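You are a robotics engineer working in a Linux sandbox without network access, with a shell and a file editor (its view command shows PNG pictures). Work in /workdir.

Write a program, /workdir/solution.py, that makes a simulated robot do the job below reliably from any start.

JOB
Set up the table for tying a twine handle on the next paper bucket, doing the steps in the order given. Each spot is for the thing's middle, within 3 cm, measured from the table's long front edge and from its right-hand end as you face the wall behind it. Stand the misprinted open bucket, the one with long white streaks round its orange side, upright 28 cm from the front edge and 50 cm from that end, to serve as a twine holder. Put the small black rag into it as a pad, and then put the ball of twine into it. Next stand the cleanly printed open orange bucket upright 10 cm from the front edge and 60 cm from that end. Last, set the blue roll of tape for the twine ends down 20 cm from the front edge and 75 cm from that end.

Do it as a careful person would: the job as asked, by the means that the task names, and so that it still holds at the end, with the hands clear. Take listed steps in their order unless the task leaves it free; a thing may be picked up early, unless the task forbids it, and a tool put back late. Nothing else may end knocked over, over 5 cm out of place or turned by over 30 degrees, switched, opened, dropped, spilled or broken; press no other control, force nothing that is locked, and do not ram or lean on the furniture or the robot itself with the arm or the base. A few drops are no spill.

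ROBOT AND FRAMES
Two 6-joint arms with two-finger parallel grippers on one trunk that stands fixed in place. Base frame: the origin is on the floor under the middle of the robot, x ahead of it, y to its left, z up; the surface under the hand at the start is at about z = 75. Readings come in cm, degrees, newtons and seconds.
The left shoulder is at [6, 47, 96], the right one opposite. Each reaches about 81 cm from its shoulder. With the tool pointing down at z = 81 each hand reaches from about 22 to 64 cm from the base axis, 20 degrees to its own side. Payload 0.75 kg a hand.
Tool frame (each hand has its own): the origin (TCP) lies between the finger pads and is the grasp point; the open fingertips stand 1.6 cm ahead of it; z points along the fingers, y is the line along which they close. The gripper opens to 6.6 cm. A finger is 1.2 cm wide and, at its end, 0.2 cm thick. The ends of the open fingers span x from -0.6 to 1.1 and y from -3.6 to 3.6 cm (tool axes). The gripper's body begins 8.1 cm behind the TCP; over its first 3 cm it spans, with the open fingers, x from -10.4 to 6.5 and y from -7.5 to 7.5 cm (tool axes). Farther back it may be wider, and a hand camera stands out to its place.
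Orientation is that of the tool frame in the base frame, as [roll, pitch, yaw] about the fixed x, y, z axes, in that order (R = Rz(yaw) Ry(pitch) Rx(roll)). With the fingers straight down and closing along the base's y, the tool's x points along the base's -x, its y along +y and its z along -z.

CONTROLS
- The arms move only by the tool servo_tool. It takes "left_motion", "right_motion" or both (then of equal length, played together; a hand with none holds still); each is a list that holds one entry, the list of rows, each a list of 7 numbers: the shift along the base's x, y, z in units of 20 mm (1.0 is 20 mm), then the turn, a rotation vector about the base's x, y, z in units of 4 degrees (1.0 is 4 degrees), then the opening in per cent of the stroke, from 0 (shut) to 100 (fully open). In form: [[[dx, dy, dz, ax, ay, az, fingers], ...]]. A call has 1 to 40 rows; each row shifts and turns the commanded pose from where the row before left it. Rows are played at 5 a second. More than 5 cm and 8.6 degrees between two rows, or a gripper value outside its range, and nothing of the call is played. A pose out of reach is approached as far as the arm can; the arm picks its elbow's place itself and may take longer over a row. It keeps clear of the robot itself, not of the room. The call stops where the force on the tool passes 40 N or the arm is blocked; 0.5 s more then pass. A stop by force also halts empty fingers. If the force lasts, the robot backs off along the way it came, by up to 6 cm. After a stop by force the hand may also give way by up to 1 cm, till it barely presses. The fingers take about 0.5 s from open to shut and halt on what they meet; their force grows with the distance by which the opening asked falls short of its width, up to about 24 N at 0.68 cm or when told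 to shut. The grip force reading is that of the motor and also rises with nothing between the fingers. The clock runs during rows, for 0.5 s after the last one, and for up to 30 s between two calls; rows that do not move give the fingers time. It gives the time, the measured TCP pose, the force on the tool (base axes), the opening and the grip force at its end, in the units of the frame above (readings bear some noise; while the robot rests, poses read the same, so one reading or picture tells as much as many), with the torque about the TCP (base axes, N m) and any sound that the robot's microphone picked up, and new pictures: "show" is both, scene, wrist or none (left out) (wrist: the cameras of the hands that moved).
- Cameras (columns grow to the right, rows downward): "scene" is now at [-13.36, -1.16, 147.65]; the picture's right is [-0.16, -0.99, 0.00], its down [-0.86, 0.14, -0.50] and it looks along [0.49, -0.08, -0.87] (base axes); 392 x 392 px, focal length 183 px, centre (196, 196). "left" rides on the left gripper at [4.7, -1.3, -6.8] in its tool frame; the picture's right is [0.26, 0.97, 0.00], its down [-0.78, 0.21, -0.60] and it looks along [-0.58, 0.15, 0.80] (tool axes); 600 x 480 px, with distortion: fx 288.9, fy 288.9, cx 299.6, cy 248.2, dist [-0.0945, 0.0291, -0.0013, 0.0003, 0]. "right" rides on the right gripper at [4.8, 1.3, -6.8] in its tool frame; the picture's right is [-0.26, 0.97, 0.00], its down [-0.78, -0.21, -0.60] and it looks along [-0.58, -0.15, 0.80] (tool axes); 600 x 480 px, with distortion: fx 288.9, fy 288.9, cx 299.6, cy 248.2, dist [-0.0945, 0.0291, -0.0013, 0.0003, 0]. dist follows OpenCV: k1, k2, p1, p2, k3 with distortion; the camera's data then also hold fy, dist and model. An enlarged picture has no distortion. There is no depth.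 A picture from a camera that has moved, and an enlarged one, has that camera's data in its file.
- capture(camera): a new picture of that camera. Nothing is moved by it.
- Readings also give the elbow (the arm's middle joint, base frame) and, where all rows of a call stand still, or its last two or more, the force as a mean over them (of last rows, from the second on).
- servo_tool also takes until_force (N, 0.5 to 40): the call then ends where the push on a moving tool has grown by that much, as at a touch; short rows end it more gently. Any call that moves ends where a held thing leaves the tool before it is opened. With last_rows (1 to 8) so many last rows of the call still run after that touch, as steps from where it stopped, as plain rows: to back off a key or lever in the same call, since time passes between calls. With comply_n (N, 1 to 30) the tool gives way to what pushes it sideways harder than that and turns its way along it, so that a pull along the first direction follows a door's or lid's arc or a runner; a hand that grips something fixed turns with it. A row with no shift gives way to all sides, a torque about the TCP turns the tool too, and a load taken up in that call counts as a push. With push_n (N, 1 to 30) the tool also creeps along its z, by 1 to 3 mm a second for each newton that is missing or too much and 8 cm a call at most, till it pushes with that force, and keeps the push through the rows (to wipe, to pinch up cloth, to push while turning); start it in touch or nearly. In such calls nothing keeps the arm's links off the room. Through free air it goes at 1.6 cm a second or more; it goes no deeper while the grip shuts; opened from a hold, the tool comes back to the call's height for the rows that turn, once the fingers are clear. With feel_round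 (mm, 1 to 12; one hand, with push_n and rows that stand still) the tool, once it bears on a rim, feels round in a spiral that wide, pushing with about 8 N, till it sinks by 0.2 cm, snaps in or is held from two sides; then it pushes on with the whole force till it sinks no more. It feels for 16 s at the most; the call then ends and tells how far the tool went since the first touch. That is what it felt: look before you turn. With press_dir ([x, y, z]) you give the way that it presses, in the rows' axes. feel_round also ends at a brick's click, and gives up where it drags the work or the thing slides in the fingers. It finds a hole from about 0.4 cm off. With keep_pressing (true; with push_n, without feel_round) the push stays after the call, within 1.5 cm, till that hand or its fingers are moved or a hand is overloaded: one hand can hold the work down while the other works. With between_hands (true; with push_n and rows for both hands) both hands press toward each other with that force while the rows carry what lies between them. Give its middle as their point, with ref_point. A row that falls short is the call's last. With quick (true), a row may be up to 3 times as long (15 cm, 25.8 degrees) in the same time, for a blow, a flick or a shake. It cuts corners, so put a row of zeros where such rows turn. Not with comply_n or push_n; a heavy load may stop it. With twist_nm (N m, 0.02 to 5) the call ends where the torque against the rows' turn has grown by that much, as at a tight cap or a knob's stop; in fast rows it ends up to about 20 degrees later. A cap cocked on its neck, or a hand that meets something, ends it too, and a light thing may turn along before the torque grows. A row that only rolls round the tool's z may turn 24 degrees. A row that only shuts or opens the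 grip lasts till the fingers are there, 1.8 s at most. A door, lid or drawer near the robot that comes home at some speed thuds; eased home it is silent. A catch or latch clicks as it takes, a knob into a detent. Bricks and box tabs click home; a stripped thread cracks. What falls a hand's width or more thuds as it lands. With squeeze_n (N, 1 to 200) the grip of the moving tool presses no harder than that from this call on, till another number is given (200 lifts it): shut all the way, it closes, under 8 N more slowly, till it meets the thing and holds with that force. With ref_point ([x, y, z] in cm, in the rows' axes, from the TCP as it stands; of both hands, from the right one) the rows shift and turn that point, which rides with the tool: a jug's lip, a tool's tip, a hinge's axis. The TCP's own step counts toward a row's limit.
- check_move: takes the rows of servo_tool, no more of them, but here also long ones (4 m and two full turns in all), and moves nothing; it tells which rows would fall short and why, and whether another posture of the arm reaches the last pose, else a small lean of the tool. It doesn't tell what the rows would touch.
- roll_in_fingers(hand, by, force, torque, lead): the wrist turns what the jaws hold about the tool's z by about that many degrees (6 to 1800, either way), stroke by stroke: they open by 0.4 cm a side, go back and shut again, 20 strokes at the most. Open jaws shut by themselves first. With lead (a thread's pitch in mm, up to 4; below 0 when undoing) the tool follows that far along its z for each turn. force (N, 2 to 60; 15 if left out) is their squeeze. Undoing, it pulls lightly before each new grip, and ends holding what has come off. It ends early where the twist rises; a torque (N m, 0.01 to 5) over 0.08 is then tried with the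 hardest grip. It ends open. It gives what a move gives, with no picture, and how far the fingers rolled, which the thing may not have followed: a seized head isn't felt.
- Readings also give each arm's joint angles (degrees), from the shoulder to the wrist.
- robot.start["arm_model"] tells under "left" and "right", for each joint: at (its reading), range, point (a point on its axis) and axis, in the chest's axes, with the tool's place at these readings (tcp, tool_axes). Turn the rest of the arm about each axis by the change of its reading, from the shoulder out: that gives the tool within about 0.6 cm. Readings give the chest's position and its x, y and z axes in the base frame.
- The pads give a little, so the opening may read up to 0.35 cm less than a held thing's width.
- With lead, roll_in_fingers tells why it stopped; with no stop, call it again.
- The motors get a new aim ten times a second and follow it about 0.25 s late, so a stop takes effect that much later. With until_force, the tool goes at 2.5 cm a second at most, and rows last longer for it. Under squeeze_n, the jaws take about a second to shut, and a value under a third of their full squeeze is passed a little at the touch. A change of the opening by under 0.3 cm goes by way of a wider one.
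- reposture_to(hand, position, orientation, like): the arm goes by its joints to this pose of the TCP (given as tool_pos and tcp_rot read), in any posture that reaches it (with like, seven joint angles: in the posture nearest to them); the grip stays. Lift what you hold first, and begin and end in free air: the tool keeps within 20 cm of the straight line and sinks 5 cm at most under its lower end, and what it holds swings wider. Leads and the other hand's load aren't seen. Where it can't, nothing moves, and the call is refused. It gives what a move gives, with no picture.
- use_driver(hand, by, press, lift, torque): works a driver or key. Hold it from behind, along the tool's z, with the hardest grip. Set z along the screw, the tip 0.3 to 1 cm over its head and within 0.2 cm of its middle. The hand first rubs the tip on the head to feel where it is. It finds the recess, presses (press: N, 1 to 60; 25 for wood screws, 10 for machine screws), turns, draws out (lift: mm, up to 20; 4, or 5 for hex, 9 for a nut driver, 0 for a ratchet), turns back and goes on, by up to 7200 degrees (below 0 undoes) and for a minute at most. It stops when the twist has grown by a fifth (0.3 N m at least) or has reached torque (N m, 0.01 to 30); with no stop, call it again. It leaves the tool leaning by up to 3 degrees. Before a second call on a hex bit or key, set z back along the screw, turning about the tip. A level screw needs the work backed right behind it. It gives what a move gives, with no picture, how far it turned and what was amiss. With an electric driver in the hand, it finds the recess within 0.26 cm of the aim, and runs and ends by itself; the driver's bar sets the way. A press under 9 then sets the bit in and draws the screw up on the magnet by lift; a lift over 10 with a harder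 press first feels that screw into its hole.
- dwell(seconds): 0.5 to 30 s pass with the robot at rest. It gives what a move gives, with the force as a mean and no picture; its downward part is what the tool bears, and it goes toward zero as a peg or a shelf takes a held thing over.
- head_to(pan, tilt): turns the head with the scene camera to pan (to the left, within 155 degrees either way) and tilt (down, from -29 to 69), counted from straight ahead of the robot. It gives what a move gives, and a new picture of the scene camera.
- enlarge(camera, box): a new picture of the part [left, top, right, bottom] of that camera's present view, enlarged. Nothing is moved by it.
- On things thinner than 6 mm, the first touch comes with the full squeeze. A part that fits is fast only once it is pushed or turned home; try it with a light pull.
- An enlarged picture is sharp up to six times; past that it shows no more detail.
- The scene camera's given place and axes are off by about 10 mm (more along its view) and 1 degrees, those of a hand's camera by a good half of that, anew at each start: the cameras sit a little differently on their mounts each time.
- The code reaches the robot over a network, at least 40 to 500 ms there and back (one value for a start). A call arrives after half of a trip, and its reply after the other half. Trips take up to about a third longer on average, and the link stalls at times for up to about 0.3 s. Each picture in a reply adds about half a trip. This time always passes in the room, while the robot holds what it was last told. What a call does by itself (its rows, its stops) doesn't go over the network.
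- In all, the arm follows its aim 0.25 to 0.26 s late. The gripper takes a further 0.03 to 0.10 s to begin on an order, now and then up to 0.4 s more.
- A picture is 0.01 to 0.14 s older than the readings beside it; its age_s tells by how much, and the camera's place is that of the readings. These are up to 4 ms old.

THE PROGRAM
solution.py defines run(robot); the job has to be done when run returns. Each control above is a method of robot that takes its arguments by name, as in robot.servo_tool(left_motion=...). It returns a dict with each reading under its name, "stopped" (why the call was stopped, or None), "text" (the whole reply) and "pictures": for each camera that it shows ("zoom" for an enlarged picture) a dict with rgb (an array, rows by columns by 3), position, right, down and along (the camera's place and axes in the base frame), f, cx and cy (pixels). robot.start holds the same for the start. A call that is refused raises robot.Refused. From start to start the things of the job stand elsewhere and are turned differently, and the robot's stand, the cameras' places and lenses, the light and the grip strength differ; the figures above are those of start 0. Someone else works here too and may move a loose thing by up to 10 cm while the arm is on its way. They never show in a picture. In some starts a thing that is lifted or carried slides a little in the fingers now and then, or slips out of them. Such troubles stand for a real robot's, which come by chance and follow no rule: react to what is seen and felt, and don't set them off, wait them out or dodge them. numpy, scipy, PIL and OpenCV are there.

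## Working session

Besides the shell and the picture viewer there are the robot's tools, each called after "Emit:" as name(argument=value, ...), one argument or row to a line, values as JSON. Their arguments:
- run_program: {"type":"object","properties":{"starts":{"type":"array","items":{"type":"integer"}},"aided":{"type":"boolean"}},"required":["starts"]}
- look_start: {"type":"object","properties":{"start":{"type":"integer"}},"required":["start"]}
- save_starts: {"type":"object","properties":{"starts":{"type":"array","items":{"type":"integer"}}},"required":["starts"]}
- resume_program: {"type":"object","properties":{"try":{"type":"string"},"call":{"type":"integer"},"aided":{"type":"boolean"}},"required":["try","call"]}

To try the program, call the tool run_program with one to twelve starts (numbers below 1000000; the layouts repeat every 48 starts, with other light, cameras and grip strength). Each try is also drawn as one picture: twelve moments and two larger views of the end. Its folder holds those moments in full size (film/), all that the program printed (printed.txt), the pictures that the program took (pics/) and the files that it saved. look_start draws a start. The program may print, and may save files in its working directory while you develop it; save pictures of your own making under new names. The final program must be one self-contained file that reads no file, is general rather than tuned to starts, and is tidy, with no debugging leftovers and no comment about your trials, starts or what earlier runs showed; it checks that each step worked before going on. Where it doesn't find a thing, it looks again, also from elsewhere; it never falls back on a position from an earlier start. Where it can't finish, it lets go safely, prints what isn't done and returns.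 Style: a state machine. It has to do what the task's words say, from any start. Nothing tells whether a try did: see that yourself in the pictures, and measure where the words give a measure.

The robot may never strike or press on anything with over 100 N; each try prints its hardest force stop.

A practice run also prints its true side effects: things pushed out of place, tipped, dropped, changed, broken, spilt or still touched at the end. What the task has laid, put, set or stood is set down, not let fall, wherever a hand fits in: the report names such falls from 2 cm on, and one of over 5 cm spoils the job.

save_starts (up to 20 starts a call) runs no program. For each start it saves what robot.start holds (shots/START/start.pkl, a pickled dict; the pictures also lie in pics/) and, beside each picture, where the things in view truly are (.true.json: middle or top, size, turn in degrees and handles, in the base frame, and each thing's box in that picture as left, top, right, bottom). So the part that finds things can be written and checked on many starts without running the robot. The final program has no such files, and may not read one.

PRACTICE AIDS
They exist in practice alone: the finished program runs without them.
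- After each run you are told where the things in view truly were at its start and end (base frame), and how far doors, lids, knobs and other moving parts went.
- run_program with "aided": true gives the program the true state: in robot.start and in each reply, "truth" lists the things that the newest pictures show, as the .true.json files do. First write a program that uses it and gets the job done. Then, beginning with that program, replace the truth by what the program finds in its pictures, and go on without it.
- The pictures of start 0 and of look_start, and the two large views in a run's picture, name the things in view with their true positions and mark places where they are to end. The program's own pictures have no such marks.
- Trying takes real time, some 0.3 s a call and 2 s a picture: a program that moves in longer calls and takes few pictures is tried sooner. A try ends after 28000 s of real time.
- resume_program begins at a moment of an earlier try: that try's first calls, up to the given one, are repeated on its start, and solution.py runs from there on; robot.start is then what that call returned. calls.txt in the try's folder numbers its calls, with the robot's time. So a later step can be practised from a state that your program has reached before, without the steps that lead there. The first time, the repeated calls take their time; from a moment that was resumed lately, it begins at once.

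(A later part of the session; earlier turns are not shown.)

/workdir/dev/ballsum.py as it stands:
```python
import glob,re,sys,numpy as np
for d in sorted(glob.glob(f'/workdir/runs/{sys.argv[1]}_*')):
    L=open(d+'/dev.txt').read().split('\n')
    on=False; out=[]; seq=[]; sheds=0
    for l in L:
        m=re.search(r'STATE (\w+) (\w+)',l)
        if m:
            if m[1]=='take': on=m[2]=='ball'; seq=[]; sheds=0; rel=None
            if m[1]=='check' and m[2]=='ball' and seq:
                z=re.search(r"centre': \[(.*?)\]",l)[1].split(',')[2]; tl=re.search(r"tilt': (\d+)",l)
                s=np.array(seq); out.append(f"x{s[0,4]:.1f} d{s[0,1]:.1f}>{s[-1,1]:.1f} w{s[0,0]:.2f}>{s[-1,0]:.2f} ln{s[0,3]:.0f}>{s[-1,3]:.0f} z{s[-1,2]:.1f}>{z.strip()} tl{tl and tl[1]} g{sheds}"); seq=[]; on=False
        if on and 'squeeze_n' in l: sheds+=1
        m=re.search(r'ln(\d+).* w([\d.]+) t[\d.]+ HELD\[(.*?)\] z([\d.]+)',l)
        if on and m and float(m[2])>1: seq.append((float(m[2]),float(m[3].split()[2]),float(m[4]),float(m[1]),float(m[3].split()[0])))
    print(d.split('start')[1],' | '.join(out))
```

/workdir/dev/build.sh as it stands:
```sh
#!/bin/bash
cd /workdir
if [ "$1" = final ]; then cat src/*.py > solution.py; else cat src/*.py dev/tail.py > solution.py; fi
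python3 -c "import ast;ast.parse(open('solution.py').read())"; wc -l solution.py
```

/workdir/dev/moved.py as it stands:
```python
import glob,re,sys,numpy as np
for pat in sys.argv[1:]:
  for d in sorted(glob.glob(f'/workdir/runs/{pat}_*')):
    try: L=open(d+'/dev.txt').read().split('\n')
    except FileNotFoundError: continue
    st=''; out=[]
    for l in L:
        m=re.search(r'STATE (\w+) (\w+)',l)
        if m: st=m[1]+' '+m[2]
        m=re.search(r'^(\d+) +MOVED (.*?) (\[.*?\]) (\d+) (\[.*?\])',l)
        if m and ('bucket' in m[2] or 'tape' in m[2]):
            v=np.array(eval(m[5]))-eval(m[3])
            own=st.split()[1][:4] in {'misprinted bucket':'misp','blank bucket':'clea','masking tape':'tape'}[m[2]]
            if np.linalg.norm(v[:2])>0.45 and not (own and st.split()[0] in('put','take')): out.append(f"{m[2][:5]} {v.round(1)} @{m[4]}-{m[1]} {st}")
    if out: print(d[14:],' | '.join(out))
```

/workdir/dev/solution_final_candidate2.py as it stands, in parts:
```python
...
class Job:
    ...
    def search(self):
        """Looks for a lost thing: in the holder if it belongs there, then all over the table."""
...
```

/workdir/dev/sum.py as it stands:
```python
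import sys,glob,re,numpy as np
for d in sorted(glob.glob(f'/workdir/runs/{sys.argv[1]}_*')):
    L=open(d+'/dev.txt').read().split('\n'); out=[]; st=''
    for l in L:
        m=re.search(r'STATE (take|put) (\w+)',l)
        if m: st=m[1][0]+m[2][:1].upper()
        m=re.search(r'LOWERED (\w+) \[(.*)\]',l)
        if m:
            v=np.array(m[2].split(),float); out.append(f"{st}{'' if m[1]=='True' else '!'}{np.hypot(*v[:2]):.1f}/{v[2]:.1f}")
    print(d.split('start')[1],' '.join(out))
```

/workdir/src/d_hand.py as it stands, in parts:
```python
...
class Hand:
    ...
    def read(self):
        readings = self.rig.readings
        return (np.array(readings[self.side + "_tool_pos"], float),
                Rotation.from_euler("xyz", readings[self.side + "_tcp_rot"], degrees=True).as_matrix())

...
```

Emit:
run_program(
  starts=[6278,4465,5209,4251,4996,5047,6327,6032],
  aided=true,
)

```text
start 6278: the program ran to its end; ended at 318 s after 185 calls; force stops 0; side effects: none; picture: runs/058_start6278/film.png
truly, at the start (base frame, cm): misprinted bucket middle [37.2, -3.2, 82.2], turned -171.0 degrees; work table middle [61.4, 66.4, 37.5], turned -90.0 degrees; rag middle [65.3, -28.0, 76.3], its own corners [[63.6, -23.7, 76.4], [66.0, -33.3, 76.4], [65.5, -32.7, 75.3], [63.1, -23.0, 75.3]], 33% lying open; ball of twine middle [55.3, 12.5, 78.6], turned -82.0 degrees; blank bucket middle [38.4, 17.6, 82.2], turned -175.0 degrees; masking tape middle [58.3, 29.3, 76.2], turned 144.0 degrees; twine length middle [40.1, -16.6, 75.1]; twine length middle [33.7, -23.0, 75.1]; twine length middle [38.2, -24.3, 76.7]; twine length middle [39.3, -25.1, 77.3]; twine length middle [38.3, -24.5, 76.6]; twine length middle [38.4, -24.6,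 76.5]; twine length middle [38.3, -24.6, 76.4]; twine length middle [43.3, -21.6, 76.8]; twine length middle [43.3, -19.2, 75.8]; twine length middle [43.9, -19.4, 75.8]
truly, at the end (base frame, cm): misprinted bucket middle [53.0, -3.1, 82.2], turned 151.0 degrees; work table middle [61.4, 66.4, 37.5], turned -90.0 degrees; rag middle [55.4, -2.4, 77.2], its own corners [[50.6, -3.6, 77.1], [59.7, -3.5, 79.2], [59.4, -0.8, 76.9], [51.8, -3.6, 76.1]], 35% lying open; ball of twine middle [54.5, 0.3, 80.7], turned -63.0 degrees; blank bucket middle [35.2, 6.7, 82.2], turned -177.0 degrees; masking tape middle [45.8, 21.8, 76.2], turned 130.0 degrees; finished bucket middle [42.0, 52.9, 96.1], turned 60.0 degrees; finished bucket middle [42.0, 52.9, 95.2], turned 50.0 degrees; finished bucket middle [42.0, 52.9, 94.3], turned 70.0 degrees; finished bucket middle [42.0, 52.9, 93.5], turned 40.0 degrees; finished bucket middle [42.0, 52.9, 92.6], turned 80.0 degrees; finished bucket middle [42.0, 52.9, 91.7], turned 60.0 degrees; finished bucket middle [42.0, 52.9, 90.8], turned 30.0 degrees; finished bucket middle [42.0, 52.9, 90.0], turned 70.0 degrees; finished bucket middle [42.0, 52.9, 89.1], turned 50.0 degrees; finished bucket middle [42.0, 52.9, 88.2], turned 90.0 degrees
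The misprinted bucket stands 0.4 cm from its spot.
The rag is in the holder.
The ball of twine is in the holder.
The clean bucket is 6 cm from where it was seen.
The clean bucket is 3 cm from where it was seen.
The clean bucket stands 0.1 cm from its spot.
The tape stands 0.6 cm from its spot.
The table is set up.

start 4465: the program ran to its end; ended at 291 s after 145 calls; force stops 0; side effects: none; picture: runs/058_start4465/film.png
truly, at the start (base frame, cm): misprinted bucket middle [29.0, -2.0, 82.2], turned -90.0 degrees; work table middle [56.4, 66.4, 37.5], turned -90.0 degrees; rag middle [60.3, -28.0, 76.3], its own corners [[58.6, -23.7, 76.4], [61.0, -33.3, 76.4], [60.5, -32.7, 75.3], [58.1, -23.0, 75.3]], 33% lying open; ball of twine middle [53.7, 12.3, 78.6], turned -124.0 degrees; blank bucket middle [31.6, 18.2, 82.2], turned -20.0 degrees; masking tape middle [55.4, 29.9, 76.2], turned 99.0 degrees; finished bucket middle [37.0, 52.9, 96.1], turned 60.0 degrees; finished bucket middle [37.0, 52.9, 95.2], turned 50.0 degrees; finished bucket middle [37.0, 52.9, 94.3], turned 70.0 degrees; finished bucket middle [37.0, 52.9, 93.5], turned 40.0 degrees; finished bucket middle [37.0, 52.9, 92.6], turned 80.0 degrees; finished bucket middle [37.0, 52.9, 91.7], turned 60.0 degrees; finished bucket middle [37.0, 52.9, 90.8], turned 30.0 degrees; twine length middle [35.1, -16.6, 75.1]; finished bucket middle [37.0, 52.9, 90.0], turned 70.0 degrees; twine length middle [34.3, -25.1, 77.3]
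truly, at the end (base frame, cm): misprinted bucket middle [48.3, -3.4, 82.2], turned -108.0 degrees; work table middle [56.4, 66.4, 37.5], turned -90.0 degrees; rag middle [49.2, -1.7, 77.1], its own corners [[45.1, -4.6, 76.9], [54.3, -1.1, 76.9], [53.1, 1.3, 76.7], [45.5, -3.8, 76.1]], 36% lying open; ball of twine middle [50.9, -6.1, 79.9], turned -124.0 degrees; blank bucket middle [30.4, 6.9, 82.2], turned -21.0 degrees; masking tape middle [40.8, 22.0, 76.2], turned 44.0 degrees; finished bucket middle [37.0, 52.9, 96.1], turned 60.0 degrees; finished bucket middle [37.0, 52.9, 95.2], turned 50.0 degrees; finished bucket middle [37.0, 52.9, 94.3], turned 70.0 degrees; finished bucket middle [37.0, 52.9, 93.5], turned 40.0 degrees; finished bucket middle [37.0, 52.9, 92.6], turned 80.0 degrees; finished bucket middle [37.0, 52.9, 91.7], turned 60.0 degrees; finished bucket middle [37.0, 52.9, 90.8], turned 30.0 degrees; finished bucket middle [37.0, 52.9, 90.0], turned 70.0 degrees; finished bucket middle [37.0, 52.9, 89.1], turned 50.0 degrees; finished bucket middle [37.0, 52.9, 88.2], turned 90.0 degrees
The misprinted bucket stands 0.3 cm from its spot.
The rag is in the holder.
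The ball of twine is in the holder.
The clean bucket stands 0.1 cm from its spot.
The tape stands 0.4 cm from its spot.
The table is set up.

start 5209: the program ran to its end; ended at 320 s after 156 calls; force stops 0; side effects: ball of twine was let fall 3 cm into its place; picture: runs/058_start5209/film.png
truly, at the start (base frame, cm): misprinted bucket middle [34.0, 3.0, 82.2], turned -90.0 degrees; work table middle [61.4, 71.4, 37.5], turned -90.0 degrees; rag middle [65.3, -23.0, 76.3], its own corners [[63.6, -18.6, 76.4], [66.0, -28.3, 76.4], [65.5, -27.6, 75.3], [63.1, -18.0, 75.3]], 33% lying open; ball of twine middle [57.0, 19.0, 78.6], turned -90.0 degrees; blank bucket middle [34.8, 23.2, 82.2], turned 8.0 degrees; masking tape middle [60.7, 32.3, 76.2], turned -72.0 degrees; twine length middle [40.1, -11.6, 75.1]; twine length middle [33.7, -18.0, 75.1]; twine length middle [38.2, -19.3, 76.7]; twine length middle [39.3, -20.1, 77.3]; twine length middle [38.4, -19.5, 76.6]; twine length middle [38.4, -19.6, 76.5]; twine length middle [38.3, -19.6, 76.4]; finished bucket middle [42.0, 57.9, 96.1], turned 60.0 degrees; twine length middle [43.3, -16.6, 76.8]; twine length middle [43.3, -14.2, 75.8]
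truly, at the end (base frame, cm): misprinted bucket middle [53.2, 1.3, 82.2], turned -86.0 degrees; work table middle [61.4, 71.4, 37.5], turned -90.0 degrees; rag middle [53.1, 4.1, 77.7], its own corners [[50.6, 0.1, 76.9], [56.3, 6.9, 80.5], [55.2, 7.4, 77.1], [52.4, 1.3, 76.2]], 34% lying open; ball of twine middle [55.4, -1.6, 79.5], turned -100.0 degrees; blank bucket middle [35.0, 12.1, 82.2], turned 10.0 degrees; masking tape middle [45.1, 26.6, 76.2], turned -74.0 degrees; finished bucket middle [42.0, 57.9, 96.1], turned 60.0 degrees; finished bucket middle [42.0, 57.9, 95.2], turned 50.0 degrees; finished bucket middle [42.0, 57.9, 94.3], turned 70.0 degrees; finished bucket middle [42.0, 57.9, 93.5], turned 40.0 degrees; finished bucket middle [42.0, 57.9, 92.6], turned 80.0 degrees; finished bucket middle [42.0, 57.9, 91.7], turned 60.0 degrees; finished bucket middle [42.0, 57.9, 90.8], turned 30.0 degrees; twine length middle [42.6, -35.1, 77.1]; finished bucket middle [42.0, 57.9, 90.0], turned 70.0 degrees; twine length middle [44.7, -37.0, 77.1]
The misprinted bucket stands 0.7 cm from its spot.
The rag is in the holder.
The ball of twine is in the holder.
The clean bucket stands 0.5 cm from its spot.
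The tape stands 0.3 cm from its spot.
The table is set up.

start 4251: the program ran to its end; ended at 307 s after 178 calls; force stops 0; side effects: none; picture: runs/058_start4251/film.png
truly, at the start (base frame, cm): misprinted bucket middle [37.9, -8.9, 82.2], turned -90.0 degrees; work table middle [61.4, 61.4, 37.5], turned -90.0 degrees; rag middle [65.3, -33.0, 76.3], its own corners [[63.6, -28.7, 76.4], [66.0, -38.3, 76.4], [65.5, -37.7, 75.3], [63.1, -28.0, 75.3]], 33% lying open; ball of twine middle [57.0, 9.0, 78.6], turned -90.0 degrees; blank bucket middle [37.2, 13.7, 82.2], turned -68.0 degrees; masking tape middle [57.5, 28.2, 76.2], turned -95.0 degrees; finished bucket middle [42.0, 47.9, 96.1], turned 60.0 degrees; finished bucket middle [42.0, 47.9, 95.2], turned 50.0 degrees; finished bucket middle [42.0, 47.9, 94.3], turned 70.0 degrees; finished bucket middle [42.0, 47.9, 93.5], turned 40.0 degrees; twine length middle [40.1, -21.6, 75.1]; finished bucket middle [42.0, 47.9, 92.6], turned 80.0 degrees; twine length middle [33.7, -28.0, 75.1]; finished bucket middle [42.0, 47.9, 91.7], turned 60.0 degrees; twine length middle [38.2, -29.3, 76.7]; finished bucket middle [42.0, 47.9, 90.8], turned 30.0 degrees
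truly, at the end (base frame, cm): misprinted bucket middle [52.3, -7.7, 82.2], turned -116.0 degrees; work table middle [61.4, 61.4, 37.5], turned -90.0 degrees; rag middle [54.5, -8.6, 77.2], its own corners [[49.3, -7.9, 77.3], [57.8, -11.2, 79.2], [59.2, -8.4, 77.8], [50.3, -8.6, 76.1]], 35% lying open; ball of twine middle [54.5, -4.8, 80.2], turned -54.0 degrees; blank bucket middle [34.3, 2.1, 82.2], turned -68.0 degrees; masking tape middle [45.0, 17.0, 76.2], turned -158.0 degrees; finished bucket middle [42.0, 47.9, 96.1], turned 60.0 degrees; finished bucket middle [42.0, 47.9, 95.2], turned 50.0 degrees; finished bucket middle [42.0, 47.9, 94.3], turned 70.0 degrees; finished bucket middle [42.0, 47.9, 93.5], turned 40.0 degrees; finished bucket middle [42.0, 47.9, 92.6], turned 80.0 degrees; finished bucket middle [42.0, 47.9, 91.7], turned 60.0 degrees; finished bucket middle [42.0, 47.9, 90.8], turned 30.0 degrees; finished bucket middle [42.0, 47.9, 90.0], turned 70.0 degrees; finished bucket middle [42.0, 47.9, 89.1], turned 50.0 degrees; finished bucket middle [42.0, 47.9, 88.2], turned 90.0 degrees
The misprinted bucket stands 0.3 cm from its spot.
The rag is in the holder.
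The ball of twine is in the holder.
The clean bucket stands 0.3 cm from its spot.
The tape stands 0.8 cm from its spot.
The table is set up.

start 4996: the program ran to its end; ended at 417 s after 179 calls; force stops 0; side effects: none; picture: runs/058_start4996/film.png
truly, at the start (base frame, cm): misprinted bucket middle [29.0, -7.0, 82.2], turned -90.0 degrees; work table middle [56.4, 61.4, 37.5], turned -90.0 degrees; rag middle [60.3, -33.0, 76.3], its own corners [[58.6, -28.7, 76.4], [61.0, -38.3, 76.4], [60.5, -37.7, 75.3], [58.1, -28.0, 75.3]], 33% lying open; ball of twine middle [51.3, 8.1, 78.6], turned 75.0 degrees; blank bucket middle [34.4, 13.3, 82.2], turned 13.0 degrees; masking tape middle [55.4, 24.9, 76.2], turned -164.0 degrees; twine length middle [35.1, -21.6, 75.1]; twine length middle [38.3, -24.2, 75.8]; twine length middle [38.3, -26.6, 76.8]; twine length middle [38.9, -24.4, 75.8]; twine length middle [33.2, -29.3, 76.7]; twine length middle [42.0, -22.2, 76.1]; twine length middle [34.3, -30.1, 77.3]; twine length middle [33.3, -29.5, 76.6]; twine length middle [42.4, -22.4, 76.0]; twine length middle [33.4, -29.6, 76.5]
truly, at the end (base frame, cm): misprinted bucket middle [48.0, -8.4, 82.2], turned -84.0 degrees; work table middle [56.4, 61.4, 37.5], turned -90.0 degrees; rag middle [49.3, -7.4, 77.0], its own corners [[45.7, -10.7, 77.0], [54.2, -5.9, 77.0], [53.0, -4.0, 76.4], [45.5, -10.2, 76.1]], 35% lying open; ball of twine middle [51.6, -9.5, 80.4], turned -110.0 degrees; blank bucket middle [30.4, 1.7, 82.2], turned 24.0 degrees; masking tape middle [40.3, 16.8, 76.2], turned 135.0 degrees; finished bucket middle [37.0, 47.9, 96.1], turned 60.0 degrees; finished bucket middle [37.0, 47.9, 95.2], turned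 50.0 degrees; finished bucket middle [37.0, 47.9, 94.3], turned 70.0 degrees; finished bucket middle [37.0, 47.9, 93.5], turned 40.0 degrees; finished bucket middle [37.0, 47.9, 92.6], turned 80.0 degrees; finished bucket middle [37.0, 47.9, 91.7], turned 60.0 degrees; finished bucket middle [37.0, 47.9, 90.8], turned 30.0 degrees; finished bucket middle [37.0, 47.9, 90.0], turned 70.0 degrees; finished bucket middle [37.0, 47.9, 89.1], turned 50.0 degrees; finished bucket middle [37.0, 47.9, 88.2], turned 90.0 degrees
The misprinted bucket stands 0.5 cm from its spot.
The rag is in the holder.
The ball of twine is in the holder.
The clean bucket stands 0.1 cm from its spot.
The tape stands 0.0 cm from its spot.
The table is set up.

start 5047: the program ran to its end; ended at 340 s after 175 calls; force stops 0; side effects: none; picture: runs/058_start5047/film.png
truly, at the start (base frame, cm): misprinted bucket middle [29.0, -7.0, 82.2], turned -90.0 degrees; work table middle [56.4, 61.4, 37.5], turned -90.0 degrees; rag middle [60.3, -33.0, 76.3], its own corners [[58.6, -28.7, 76.4], [61.0, -38.3, 76.4], [60.5, -37.7, 75.3], [58.1, -28.0, 75.3]], 33% lying open; ball of twine middle [48.9, 7.2, 78.6], turned -126.0 degrees; blank bucket middle [28.8, 12.0, 82.2], turned -92.0 degrees; masking tape middle [53.3, 25.5, 76.2], turned -31.0 degrees; twine length middle [35.1, -21.6, 75.1]; twine length middle [38.3, -24.2, 75.8]; twine length middle [42.0, -22.2, 76.1]; twine length middle [38.9, -24.4, 75.8]; twine length middle [38.3, -26.6, 76.8]; twine length middle [42.4, -22.4, 76.0]; twine length middle [33.2, -29.3, 76.7]; twine length middle [34.3, -30.1, 77.3]; twine length middle [33.3, -29.5, 76.6]; twine length middle [28.7, -28.0, 75.1]
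truly, at the end (base frame, cm): misprinted bucket middle [48.0, -8.6, 82.2], turned -87.0 degrees; work table middle [56.4, 61.4, 37.5], turned -90.0 degrees; rag middle [49.1, -9.4, 77.0], its own corners [[44.3, -7.6, 77.1], [52.8, -13.2, 77.5], [54.5, -10.1, 76.9], [44.8, -7.9, 76.1]], 37% lying open; ball of twine middle [50.5, -5.8, 80.3], turned -140.0 degrees; blank bucket middle [30.1, 2.0, 82.2], turned -94.0 degrees; masking tape middle [40.1, 16.4, 76.2], turned 51.0 degrees; finished bucket middle [37.0, 47.9, 96.1], turned 60.0 degrees; finished bucket middle [37.0, 47.9, 95.2], turned 50.0 degrees; finished bucket middle [37.0, 47.9, 94.3], turned 70.0 degrees; finished bucket middle [37.0, 47.9, 93.5], turned 40.0 degrees; finished bucket middle [37.0, 47.9, 92.6], turned 80.0 degrees; finished bucket middle [37.0, 47.9, 91.7], turned 60.0 degrees; finished bucket middle [37.0, 47.9, 90.8], turned 30.0 degrees; finished bucket middle [37.0, 47.9, 90.0], turned 70.0 degrees; finished bucket middle [37.0, 47.9, 89.1], turned 50.0 degrees; finished bucket middle [37.0, 47.9, 88.2], turned 90.0 degrees
The misprinted bucket stands 0.5 cm from its spot.
The rag is in the holder.
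The ball of twine is in the holder.
The clean bucket stands 0.3 cm from its spot.
The tape stands 0.3 cm from its spot.
The table is set up.

start 6327: the program ran to its end; ended at 335 s after 175 calls; force stops 0; side effects: none; picture: runs/058_start6327/film.png
truly, at the start (base frame, cm): misprinted bucket middle [34.0, -7.0, 82.2], turned -90.0 degrees; work table middle [61.4, 61.4, 37.5], turned -90.0 degrees; rag middle [65.3, -33.0, 76.3], its own corners [[63.6, -28.7, 76.4], [66.0, -38.3, 76.4], [65.5, -37.7, 75.3], [63.1, -28.0, 75.3]], 33% lying open; ball of twine middle [57.0, 9.0, 78.6], turned -90.0 degrees; blank bucket middle [34.4, 12.8, 82.2], turned 2.0 degrees; masking tape middle [60.3, 19.7, 76.2], turned -88.0 degrees; twine length middle [40.1, -21.6, 75.1]; twine length middle [33.7, -28.0, 75.1]; twine length middle [38.2, -29.3, 76.7]; twine length middle [38.3, -29.5, 76.6]; twine length middle [39.3, -30.1, 77.3]; twine length middle [38.4, -29.6, 76.5]; twine length middle [38.3, -29.6, 76.4]; twine length middle [43.3, -24.2, 75.8]; twine length middle [43.3, -26.6, 76.8]; twine length middle [43.9, -24.4, 75.8]
truly, at the end (base frame, cm): misprinted bucket middle [52.7, -8.1, 82.2], turned -110.0 degrees; work table middle [61.4, 61.4, 37.5], turned -90.0 degrees; rag middle [54.9, -8.8, 77.1], its own corners [[49.7, -8.5, 77.1], [58.4, -11.4, 78.7], [59.6, -8.7, 77.5], [50.8, -9.2, 76.1]], 35% lying open; ball of twine middle [54.7, -4.9, 80.2], turned -63.0 degrees; blank bucket middle [34.5, 2.0, 82.2], turned -1.0 degrees; masking tape middle [44.9, 17.0, 76.2], turned -107.0 degrees; finished bucket middle [42.0, 47.9, 96.1], turned 60.0 degrees; finished bucket middle [42.0, 47.9, 95.2], turned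 50.0 degrees; finished bucket middle [42.0, 47.9, 94.3], turned 70.0 degrees; finished bucket middle [42.0, 47.9, 93.5], turned 40.0 degrees; finished bucket middle [42.0, 47.9, 92.6], turned 80.0 degrees; finished bucket middle [42.0, 47.9, 91.7], turned 60.0 degrees; finished bucket middle [42.0, 47.9, 90.8], turned 30.0 degrees; finished bucket middle [42.0, 47.9, 90.0], turned 70.0 degrees; finished bucket middle [42.0, 47.9, 89.1], turned 50.0 degrees; finished bucket middle [42.0, 47.9, 88.2], turned 90.0 degrees
The misprinted bucket stands 0.4 cm from its spot.
The rag is in the holder.
The ball of twine is in the holder.
The clean bucket stands 0.3 cm from its spot.
The tape stands 0.6 cm from its spot.
The table is set up.

start 6032: the program ran to its end; ended at 298 s after 169 calls; force stops 0; side effects: none; picture: runs/058_start6032/film.png
truly, at the start (base frame, cm): misprinted bucket middle [27.9, -7.5, 82.2], turned 84.0 degrees; work table middle [51.4, 61.4, 37.5], turned -90.0 degrees; rag middle [55.3, -33.0, 76.3], its own corners [[53.6, -28.6, 76.4], [56.0, -38.3, 76.4], [55.5, -37.6, 75.3], [53.1, -28.0, 75.3]], 33% lying open; ball of twine middle [46.7, 9.9, 78.6], turned -157.0 degrees; blank bucket middle [28.2, 13.1, 82.2], turned 87.0 degrees; masking tape middle [50.3, 26.4, 76.2], turned -173.0 degrees; twine length middle [40.1, -48.4, 77.5]; twine length middle [37.9, -47.1, 77.1]; twine length middle [40.1, -46.5, 77.0]; twine length middle [40.8, -42.8, 77.3]; twine length middle [40.8, -45.3, 76.9]; twine length middle [41.1, -42.4, 77.2]; twine length middle [34.7, -47.0, 77.1]; twine length middle [39.0, -45.4, 76.7]; twine length middle [43.9, -46.5, 76.8]; twine length middle [39.0, -43.0, 76.8]
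truly, at the end (base frame, cm): misprinted bucket middle [43.8, -9.2, 82.2], turned 87.0 degrees; work table middle [51.4, 61.4, 37.5], turned -90.0 degrees; rag middle [45.6, -9.4, 77.0], its own corners [[40.4, -8.6, 77.0], [49.7, -12.4, 77.8], [50.6, -9.0, 77.2], [41.6, -8.9, 76.1]], 37% lying open; ball of twine middle [46.1, -6.2, 80.5], turned 151.0 degrees; blank bucket middle [25.9, 1.9, 82.2], turned 86.0 degrees; masking tape middle [36.5, 16.7, 76.2], turned -137.0 degrees; finished bucket middle [31.9, 47.9, 96.1], turned 60.0 degrees; finished bucket middle [31.9, 47.9, 95.2], turned 50.0 degrees; finished bucket middle [31.9, 47.9, 94.3], turned 70.0 degrees; finished bucket middle [32.0, 47.9, 93.5], turned 40.0 degrees; finished bucket middle [32.0, 47.9, 92.6], turned 80.0 degrees; finished bucket middle [32.0, 47.9, 91.7], turned 60.0 degrees; finished bucket middle [32.0, 47.9, 90.8], turned 30.0 degrees; finished bucket middle [32.0, 47.9, 90.0], turned 70.0 degrees; finished bucket middle [32.0, 47.9, 89.1], turned 50.0 degrees; finished bucket middle [32.0, 47.9, 88.2], turned 90.0 degrees
The misprinted bucket stands 0.1 cm from its spot.
The rag is in the holder.
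The ball of twine is in the holder.
The clean bucket stands 0.4 cm from its spot.
The tape stands 0.4 cm from its spot.
The table is set up.
```

```bash
cd /workdir && python3 dev/moved.py 058; python3 dev/ballsum.py 058; python3 dev/sum.py 058; grep -h -E "SETBACK|TEXT|reach$" runs/058_*/dev.txt | cut -c1-160 | sed 's/^[0-9]* *//' | sort | uniq -c | sort -rn | head; python3 - <<'E'
import glob,re,numpy as np
out=[]
for d in sorted(glob.glob('/workdir/runs/058_*')):
    L=open(d+'/dev.txt').read().split('\n')
    for i,l in enumerate(L):
        if 'STATE carry ball' in l or 'STATE carry rag' in l:
            seq=[]
            for m in L[i+1:i+7]:
                g=re.search(r' ([lr]) p\[(.*?)\] ln(\d+).*lag\[(.*?)\]',m)
                if not g: break
                seq.append(f"z{float(g[2].split()[2]):.1f}/lag{float(g[4].split()[2]):.1f}/ln{g[3]}")
            out.append(d[-13:]+' '+l.split()[3]+' '+' '.join(seq))
print('\n'.join(out))
E
```

```text
058_start4251 mispr [0.4 0.5 0. ] @122-123 put ball | maski [-12.5 -11.2   0. ] @157-176 check tape
058_start4465 mispr [ 0.4 -0.3  0. ] @93-94 put ball | maski [-14.6  -7.9   0. ] @128-144 choose tape
058_start4996 blank [-3.4  8.   0. ] @98-99 choose ball | maski [-15.1  -8.1   0. ] @159-177 choose tape
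058_start5209 mispr [0.5 0.  0. ] @91-92 put ball | blank [ 1.2 -6.3  0. ] @108-109 reach clean | blank [ 0.2 -0.8  0. ] @109-110 reach clean
058_start6278 blank [3.5 5.2 0. ] @139-140 reach clean | blank [1.9 2.9 0. ] @141-142 reach clean | maski [-12.5  -7.5   0. ] @169-184 choose tape
058_start6327 maski [-15.4  -2.7   0. ] @158-173 check tape
4251 x-0.3 d2.1>2.3 w5.62>5.59 ln24>22 z79.8>78.6 tl0 g3 | x0.3 d1.9>2.4 w5.59>5.51 ln9>21 z82.7>80.2 tl18 g3
4465 x-0.1 d1.8>1.8 w5.81>5.81 ln23>33 z83.3>79.9 tl14 g3
4996 x0.1 d2.4>2.7 w5.66>5.50 ln17>14 z79.7>78.6 tl0 g3 | x0.3 d2.2>2.3 w5.71>5.59 ln1>21 z82.5>80.4 tl9 g3
5047 x0.0 d2.0>2.2 w5.69>5.69 ln16>14 z80.1>78.6 tl0 g3 | x-0.2 d2.1>3.3 w5.72>5.33 ln17>17 z80.9>80.3 tl12 g3
5209 x-0.2 d1.7>1.7 w5.71>5.71 ln16>30 z82.9>79.5 tl2 g3
6032 x0.2 d1.7>1.7 w5.63>5.64 ln9>7 z80.5>78.6 tl0 g3 | x0.3 d2.1>2.1 w5.56>5.56 ln9>17 z82.7>80.5 tl11 g3
6278 x0.2 d2.8>3.0 w5.61>5.63 ln25>21 z79.0>78.6 tl0 g3 | x0.3 d2.0>2.4 w5.80>5.75 ln10>29 z82.7>80.7 tl20 g3
6327 x0.5 d2.6>2.9 w5.46>5.45 ln24>20 z79.2>78.6 tl0 g3 | x0.3 d2.2>2.3 w5.57>5.56 ln9>22 z82.4>80.2 tl19 g3
4251 tM0.0/0.1 pM0.1/0.1 tR0.1/-0.1 pR0.3/0.7 tB0.1/0.5 pB0.3/-0.5 tB0.1/0.4 pB0.1/0.2 tC0.1/0.1 pC0.1/0.1 tT0.1/-0.1 pT0.3/0.2
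4465 tM0.1/0.1 pM0.1/-0.0 tR0.1/-0.0 pR0.1/0.6 tB0.3/0.5 pB0.2/0.2 tC0.0/-0.0 pC0.0/0.1 tT0.2/0.3 pT0.1/-0.0
4996 tM0.1/0.0 pM0.1/0.4 tR0.1/0.3 pR0.0/0.4 tB0.2/0.6 pB0.1/0.1 tB0.0/0.3 pB0.1/0.1 tC0.0/-0.1 pC0.2/0.0 tT0.2/0.1 pT0.1/0.0
5047 tM0.1/-0.0 pM0.1/0.1 tR0.1/0.0 pR0.1/0.8 tB0.1/0.5 pB0.2/-0.3 tB0.2/0.3 pB0.2/-0.4 tC0.0/-0.0 pC0.1/0.1 tT0.1/0.0 pT0.1/0.0
5209 tM0.2/0.0 pM0.4/0.1 tR0.1/-0.1 pR0.1/0.1 tB0.1/0.5 pB0.2/-0.1 tC0.0/-0.0 pC0.1/0.1 tT0.2/-0.1 pT0.3/0.0
6032 tM0.1/0.1 pM0.3/0.1 tR0.1/0.0 pR0.1/-0.0 tB0.2/0.6 pB0.2/-0.2 tB0.1/0.3 pB0.0/0.0 tC0.1/0.0 pC0.0/0.1 tT0.1/-0.3 pT0.4/0.1
6278 tM0.0/-0.0 pM0.1/0.0 tR0.0/-0.1 pR0.0/0.5 tB0.1/0.6 pB0.0/-0.1 tB0.2/0.4 pB0.1/-0.2 tC0.1/0.0 pC0.2/0.2 tT0.1/0.0 pT0.4/0.0
6327 tM0.2/-0.1 pM0.2/-0.1 tR0.1/0.1 pR0.2/0.7 tB0.3/0.6 pB0.0/0.1 tB0.0/0.3 pB0.2/-0.3 tC0.1/-0.1 pC0.1/0.1 tT0.2/0.2 pT0.2/0.0
058_start4251 rag z101.4/lag-2.6/ln40 z105.5/lag-1.2/ln41 z100.8/lag0.5/ln23
058_start4251 ball z101.0/lag-3.0/ln31 z105.9/lag-1.1/ln32 z103.2/lag-1.9/ln32 z86.3/lag0.2/ln23
058_start4251 ball z98.1/lag-1.9/ln6 z100.7/lag-1.2/ln7 z98.3/lag-0.1/ln25
058_start4465 rag z101.7/lag-2.3/ln33 z106.2/lag0.0/ln33 z103.3/lag-1.1/ln33 z100.5/lag0.3/ln25
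058_start4465 ball z97.1/lag-2.9/ln22 z102.2/lag-0.7/ln24 z98.9/lag-1.8/ln23 z98.1/lag0.1/ln39
058_start4996 rag z101.8/lag-2.3/ln32 z105.3/lag-0.9/ln32 z99.9/lag-0.1/ln15
058_start4996 ball z97.1/lag-2.9/ln19 z102.7/lag-0.2/ln21 z98.8/lag-1.9/ln20 z86.7/lag0.5/ln15
058_start4996 ball z98.6/lag-1.4/ln7 z98.3/lag-0.2/ln22
058_start5047 rag z101.7/lag-2.3/ln34 z105.3/lag-1.0/ln34 z100.4/lag0.5/ln14
058_start5047 ball z97.3/lag-2.7/ln13 z102.2/lag-0.5/ln15 z99.2/lag-1.2/ln15 z86.4/lag0.1/ln15
058_start5047 ball z98.6/lag-1.4/ln16 z98.7/lag0.3/ln18
058_start5209 rag z101.8/lag-2.2/ln41 z103.7/lag-2.5/ln41 z102.0/lag0.3/ln41
058_start5209 ball z97.1/lag-2.9/ln12 z102.3/lag-0.7/ln14 z99.1/lag-1.6/ln13 z97.4/lag-0.5/ln38
058_start6032 rag z102.0/lag-2.0/ln31 z104.5/lag-1.5/ln31 z99.4/lag-0.6/ln15
058_start6032 ball z97.5/lag-2.5/ln10 z101.4/lag-1.2/ln11 z86.5/lag0.3/ln8
058_start6032 ball z97.8/lag-2.2/ln7 z100.4/lag-1.8/ln7 z98.7/lag0.2/ln18
058_start6278 rag z101.3/lag-2.7/ln37 z105.7/lag-1.0/ln38 z103.2/lag-1.8/ln38 z101.0/lag0.4/ln34
058_start6278 ball z97.1/lag-2.9/ln22 z102.3/lag-0.6/ln24 z98.6/lag-2.0/ln22 z86.2/lag0.1/ln22
058_start6278 ball z97.9/lag-2.1/ln8 z100.8/lag-1.3/ln8 z98.2/lag-0.1/ln36
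058_start6327 rag z101.8/lag-2.2/ln40 z103.7/lag-2.5/ln40 z100.2/lag-0.1/ln22
058_start6327 ball z97.2/lag-2.8/ln22 z102.4/lag-0.4/ln24 z98.5/lag-1.9/ln23 z86.3/lag0.2/ln21
058_start6327 ball z98.2/lag-1.8/ln6 z101.0/lag-0.7/ln7 z98.0/lag-0.5/ln25
```

```bash
cd /workdir && awk '$1>=62 && $1<=101' runs/058_start4996/dev.txt | grep -v "find\|look" | cut -c1-200; grep -h MOVED runs/051_start4996/dev.txt runs/052_start4996/dev.txt runs/05[128]_start5047/dev.txt| grep blank; grep -n "^9[6-9] \|^100 " runs/058_start4996/calls.txt
```

```text
62   r p[ 45.92 -12.15  95.91] ln18 yw-75 lag[-0.12  0.16 -1.48] F[18.7, 13.4, 2.7] w4.63 t144.6   
63     floor_patch (86.84000000000002, array([0.15, 0.87]))
63 STATE choose rag {'at': 63, 'centre': [49.1, -7.2, 77.2], 'corners': [[54.7, -7.9, 77.6], [51.5, -2.4, 79.2], [43.4, -7.6, 77.2], [46.0, -12.7, 76.6]]}
64   r p[ 29.94 -37.78 108.38] ln1 yw-0 lag[-0.05  0.22  0.4 ] F[9.4, 4.5, 3.9] w4.63 t149.6   
65 STATE reach ball of twine {'at': 65, 'centre': [51.3, 8.1, 78.6], 'tilt': 0}
65    plan ball of twine left 27 [28.  -5.4] 11.0s
66   l p[49.16 14.02 95.29] ln15 yw15 lag[-0.49  0.48  0.08] F[-19.4, 13.1, -4.0] w6.59 t166.3   
68   l p[49.71 11.58 86.56] ln15 yw15 lag[-0.52  0.54  0.05] F[-17.7, 13.9, 0.7] w6.59 t170.2   
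69 STATE take ball of twine {'at': 69, 'centre': [51.3, 8.1, 78.6], 'tilt': 0}
70   l p[49.98 11.05 83.96] ln15 yw15 lag[-0.46  0.67  0.04] F[-18.8, 14.6, 2.9] w6.59 t173.4   
71   l p[50.29 10.1  82.64] ln15 yw15 lag[-0.4   0.57 -0.01] F[-21.4, 15.8, 1.9] w6.59 t175.3   
72   l p[50.62  9.52 81.94] ln16 yw15 lag[-0.24  0.43  0.64] F[-19.7, 14.2, 7.0] w6.59 t177.0   
72    LOWERED True [ 0.16 -0.14  0.64]
73    MOVED ball of twine [51.4, 7.9, 78.6] 72 [51.6, 7.7, 78.6]
73   l p[50.84  9.24 81.62] ln16 yw15 lag[0.12 0.16 1.54] F[-4.3, 4.7, 12.7] w6.59 t178.6   
74   l p[50.71  9.12 81.08] ln17 yw16 lag[ 0.35 -0.22  1.36] F[17.7, -12.3, 9.6] w6.59 t180.0   
75   l p[50.53  9.2  80.88] ln17 yw16 lag[ 0.4  -0.53  1.52] F[22.7, -18.5, 9.1] w6.59 t181.4   
76   l p[50.38  9.36 80.79] ln17 yw15 lag[ 0.3  -0.68  1.59] F[19.8, -17.5, 9.4] w6.59 t182.8   
77   l p[50.33  9.43 80.81] ln17 yw15 lag[ 0.25 -0.61  1.61] F[15.1, -13.5, 11.1] w5.66 t184.7 HELD[0.06 0.18 2.36] z78.5 tl3 {'squeeze_n': 200} 
78   l p[49.52 10.07 81.69] ln16 yw15 lag[-0.82  0.65 -2.63] F[11.2, -8.1, -9.5] w5.66 t187.3 HELD[0.07 0.22 2.42] z79.3 tl2  
79   l p[50.43  9.37 84.42] ln17 yw15 lag[-0.71  0.58 -1.51] F[-10.1, 8.0, -4.4] w5.66 t188.9 HELD[0.03 0.12 2.39] z82.1 tl3  
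80   l p[50.76  9.2  84.41] ln17 yw16 lag[-0.28  0.34 -0.41] F[8.9, -7.2, 2.7] w5.66 t190.6 HELD[0.07 0.22 2.35] z82.1 tl3  
81   l p[50.3   9.52 82.98] ln17 yw16 lag[-0.32  0.44 -0.74] F[11.5, -9.1, -0.1] w5.66 t192.2 HELD[0.11 0.22 2.43] z80.6 tl3  
81 STATE carry ball of twine {'at': 81, 'centre': [51.3, 8.2, 80.6], 'tilt': 3}
82   l p[50.02  9.73 97.12] ln19 yw16 lag[-0.28  0.19 -2.88] F[2.8, -1.4, -7.8] w5.5 t196.4 HELD[0.11 0.24 2.68] z94.5 tl7  
83   l p[ 50.42   9.4  102.66] ln21 yw16 lag[-0.16  0.09 -0.23] F[-26.9, 19.2, -12.2] w5.5 t198.2 HELD[0.11 0.28 2.74] z100.0 tl10  
84   l p[50.37  9.51 98.83] ln20 yw16 lag[-0.08  0.06 -1.92] F[22.2, -16.6, 5.1] w5.5 t200.0 HELD[0.09 0.3  2.69] z96.2 tl8  
85   l p[28.   -4.45 86.7 ] ln15 yw25 lag[-0.08  0.31  0.53] F[2.0, -3.7, 5.8] w5.5 t207.2 HELD[0.24 0.12 2.66] z84.1 tl4  
86 STATE put ball of twine {'at': 86, 'centre': [29.0, -5.9, 84.1], 'tilt': 4}
87   l p[27.72 -4.41 85.13] ln15 yw25 lag[-0.22  0.49  0.06] F[-4.9, 12.6, 0.5] w5.5 t209.7 HELD[0.02 0.19 2.67] z82.5 tl4  
88   l p[27.82 -4.58 83.44] ln15 yw25 lag[-0.38  0.6  -0.17] F[-9.5, 19.3, 1.4] w5.5 t211.4 HELD[0.03 0.14 2.69] z80.8 tl3  
89   l p[27.98 -4.68 82.25] ln15 yw25 lag[-0.48  0.68 -0.09] F[-9.6, 19.1, 2.1] w5.5 t213.0 HELD[0.08 0.16 2.7 ] z79.6 tl3  
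89    LOWERED True [-0.09  0.09  0.07]
90   l p[28.07 -4.6  82.37] ln14 yw25 lag[-0.39  0.76 -0.88] F[-7.8, 15.7, -3.1] w5.5 t214.5 HELD[0.06 0.17 2.71] z79.7 tl3  
90    before release {'at': 90, 'centre': [29.2, -5.9, 79.7], 'tilt': 3}
91   l p[28.09 -4.63 82.39] ln14 yw25 lag[-0.37  0.73 -0.86] F[-1.1, 4.5, 0.1] w6.59 t217.1  {'squeeze_n': 200} 
92   l p[27.99 -4.52 83.05] ln13 yw25 lag[-0.47  0.84 -1.8 ] F[-2.7, 7.3, -7.4] w6.59 t218.8   
93   l p[28.   -4.5  83.46] ln12 yw25 lag[-0.55  0.97 -2.33] F[-1.1, 3.3, -8.3] w6.59 t220.2   
94   l p[28.1  -4.74 84.05] ln13 yw25 lag[-0.54  0.86 -2.26] F[-1.2, 4.5, -8.7] w6.59 t221.6   
95   l p[28.14 -4.76 84.15] ln13 yw25 lag[-0.5   0.84 -2.16] F[-1.5, 2.0, -8.0] w4.0 t223.4  {'squeeze_n': 200} 
96   l p[27.56 -3.26 91.02] ln10 yw25 lag[-0.18  0.55 -2.38] F[-0.5, 0.9, -9.0] w4.0 t226.1   
97   l p[27.85 -3.88 94.07] ln11 yw25 lag[-0.09  0.47 -1.71] F[-2.7, 8.0, -7.9] w4.0 t227.9   
97 STATE check ball of twine {'at': 97, 'centre': [29.2, -6.1, 78.6], 'tilt': 0}
98 STATE choose ball of twine {'at': 98, 'centre': [29.2, -6.1, 78.6], 'tilt': 0}
99    MOVED blank bucket [34.4, 13.3, 82.2] 98 [31.0, 21.3, 82.2]
99   l p[ 26.04  36.01 111.88] ln1 yw0 lag[ 0.04  0.01 -0.12] F[4.2, -3.9, -5.1] w4.0 t233.5   
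100 STATE reach ball of twine {'at': 100, 'centre': [29.2, -6.1, 78.6], 'tilt': 0}
100    plan ball of twine right 253 None 1.9s
101   r p[27.84 -5.55 95.89] ln2 yw179 lag[-0.11 -0.24  0.04] F[-8.5, -18.5, -5.3] w6.59 t243.3   
65    MOVED blank bucket [34.4, 13.3, 82.2] 64 [40.2, 13.1, 82.2]
89    MOVED blank bucket [31.2, 24.2, 84.2] 86 [31.6, 23.5, 82.2]
92    MOVED blank bucket [28.8, 12.0, 82.2] 91 [35.5, 13.0, 82.2]
96:96 226.1 s servo_tool
97:97 227.9 s servo_tool
98:98 228.4 s capture
99:99 233.5 s servo_tool
100:100 234.0 s enlarge
```

```bash
cd /workdir && dev/build.sh final && awk 'length>130' solution.py | wc -l && grep -n -i -E "truth|debug|open\(|pickle|trial" solution.py; cp solution.py dev/solution_final_candidate3.py; diff dev/solution_final_candidate2.py solution.py; for s in 7002 7055 7108 7161 7214 7267 7320 7373 7426 7479 7532 7585; do ls -d runs/*_start$s 2>/dev/null; echo -n "$((s%48)) "; done
```

```text
1709 solution.py
0
803,804c803,804
<             aim = self.read()[0] + at_height(lead, max(lead[2], -self.sag - BORNE))
<             if norm(aim - self.command[0]) < tolerance or norm(lead[:2]) > 3.2 or lead[2] > 6:
---
>             aim = self.read()[0] + at_height(lead, np.clip(lead[2], -self.sag - BORNE, 6.5))
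>             if norm(aim - self.command[0]) < tolerance or norm(lead[:2]) > 3.2:
1041a1042
> DROOP = 1.5                                  # how far a travelling hand may hang under its path
1247c1248
<     """How far a path falls short of the wanted room, beyond what its two ends do."""
---
>     """How far a path falls short of the wanted room, at worst and on average, beyond what its two ends do."""
1249c1250,1251
<     return (np.minimum(wanted, from_ends) - gap).clip(0).max()
---
>     short = (np.minimum(wanted, from_ends) - gap).clip(0)
>     return short.max() + short.mean()
1255c1257
<     for height in (0, 94, 98, 103, 108, 113):
---
>     for height in (0, 92, 96, 100, 104, 108, 113):
1260c1262
<         gap = np.minimum(table.gap(shape, without), shape[..., 2].min(-1) - TABLE_Z)
---
>         gap = np.minimum(table.gap(shape - DROOP * UP, without), shape[..., 2].min(-1) - TABLE_Z)
42 47 4 9 14 19 24 29 34 39 44 1 
```

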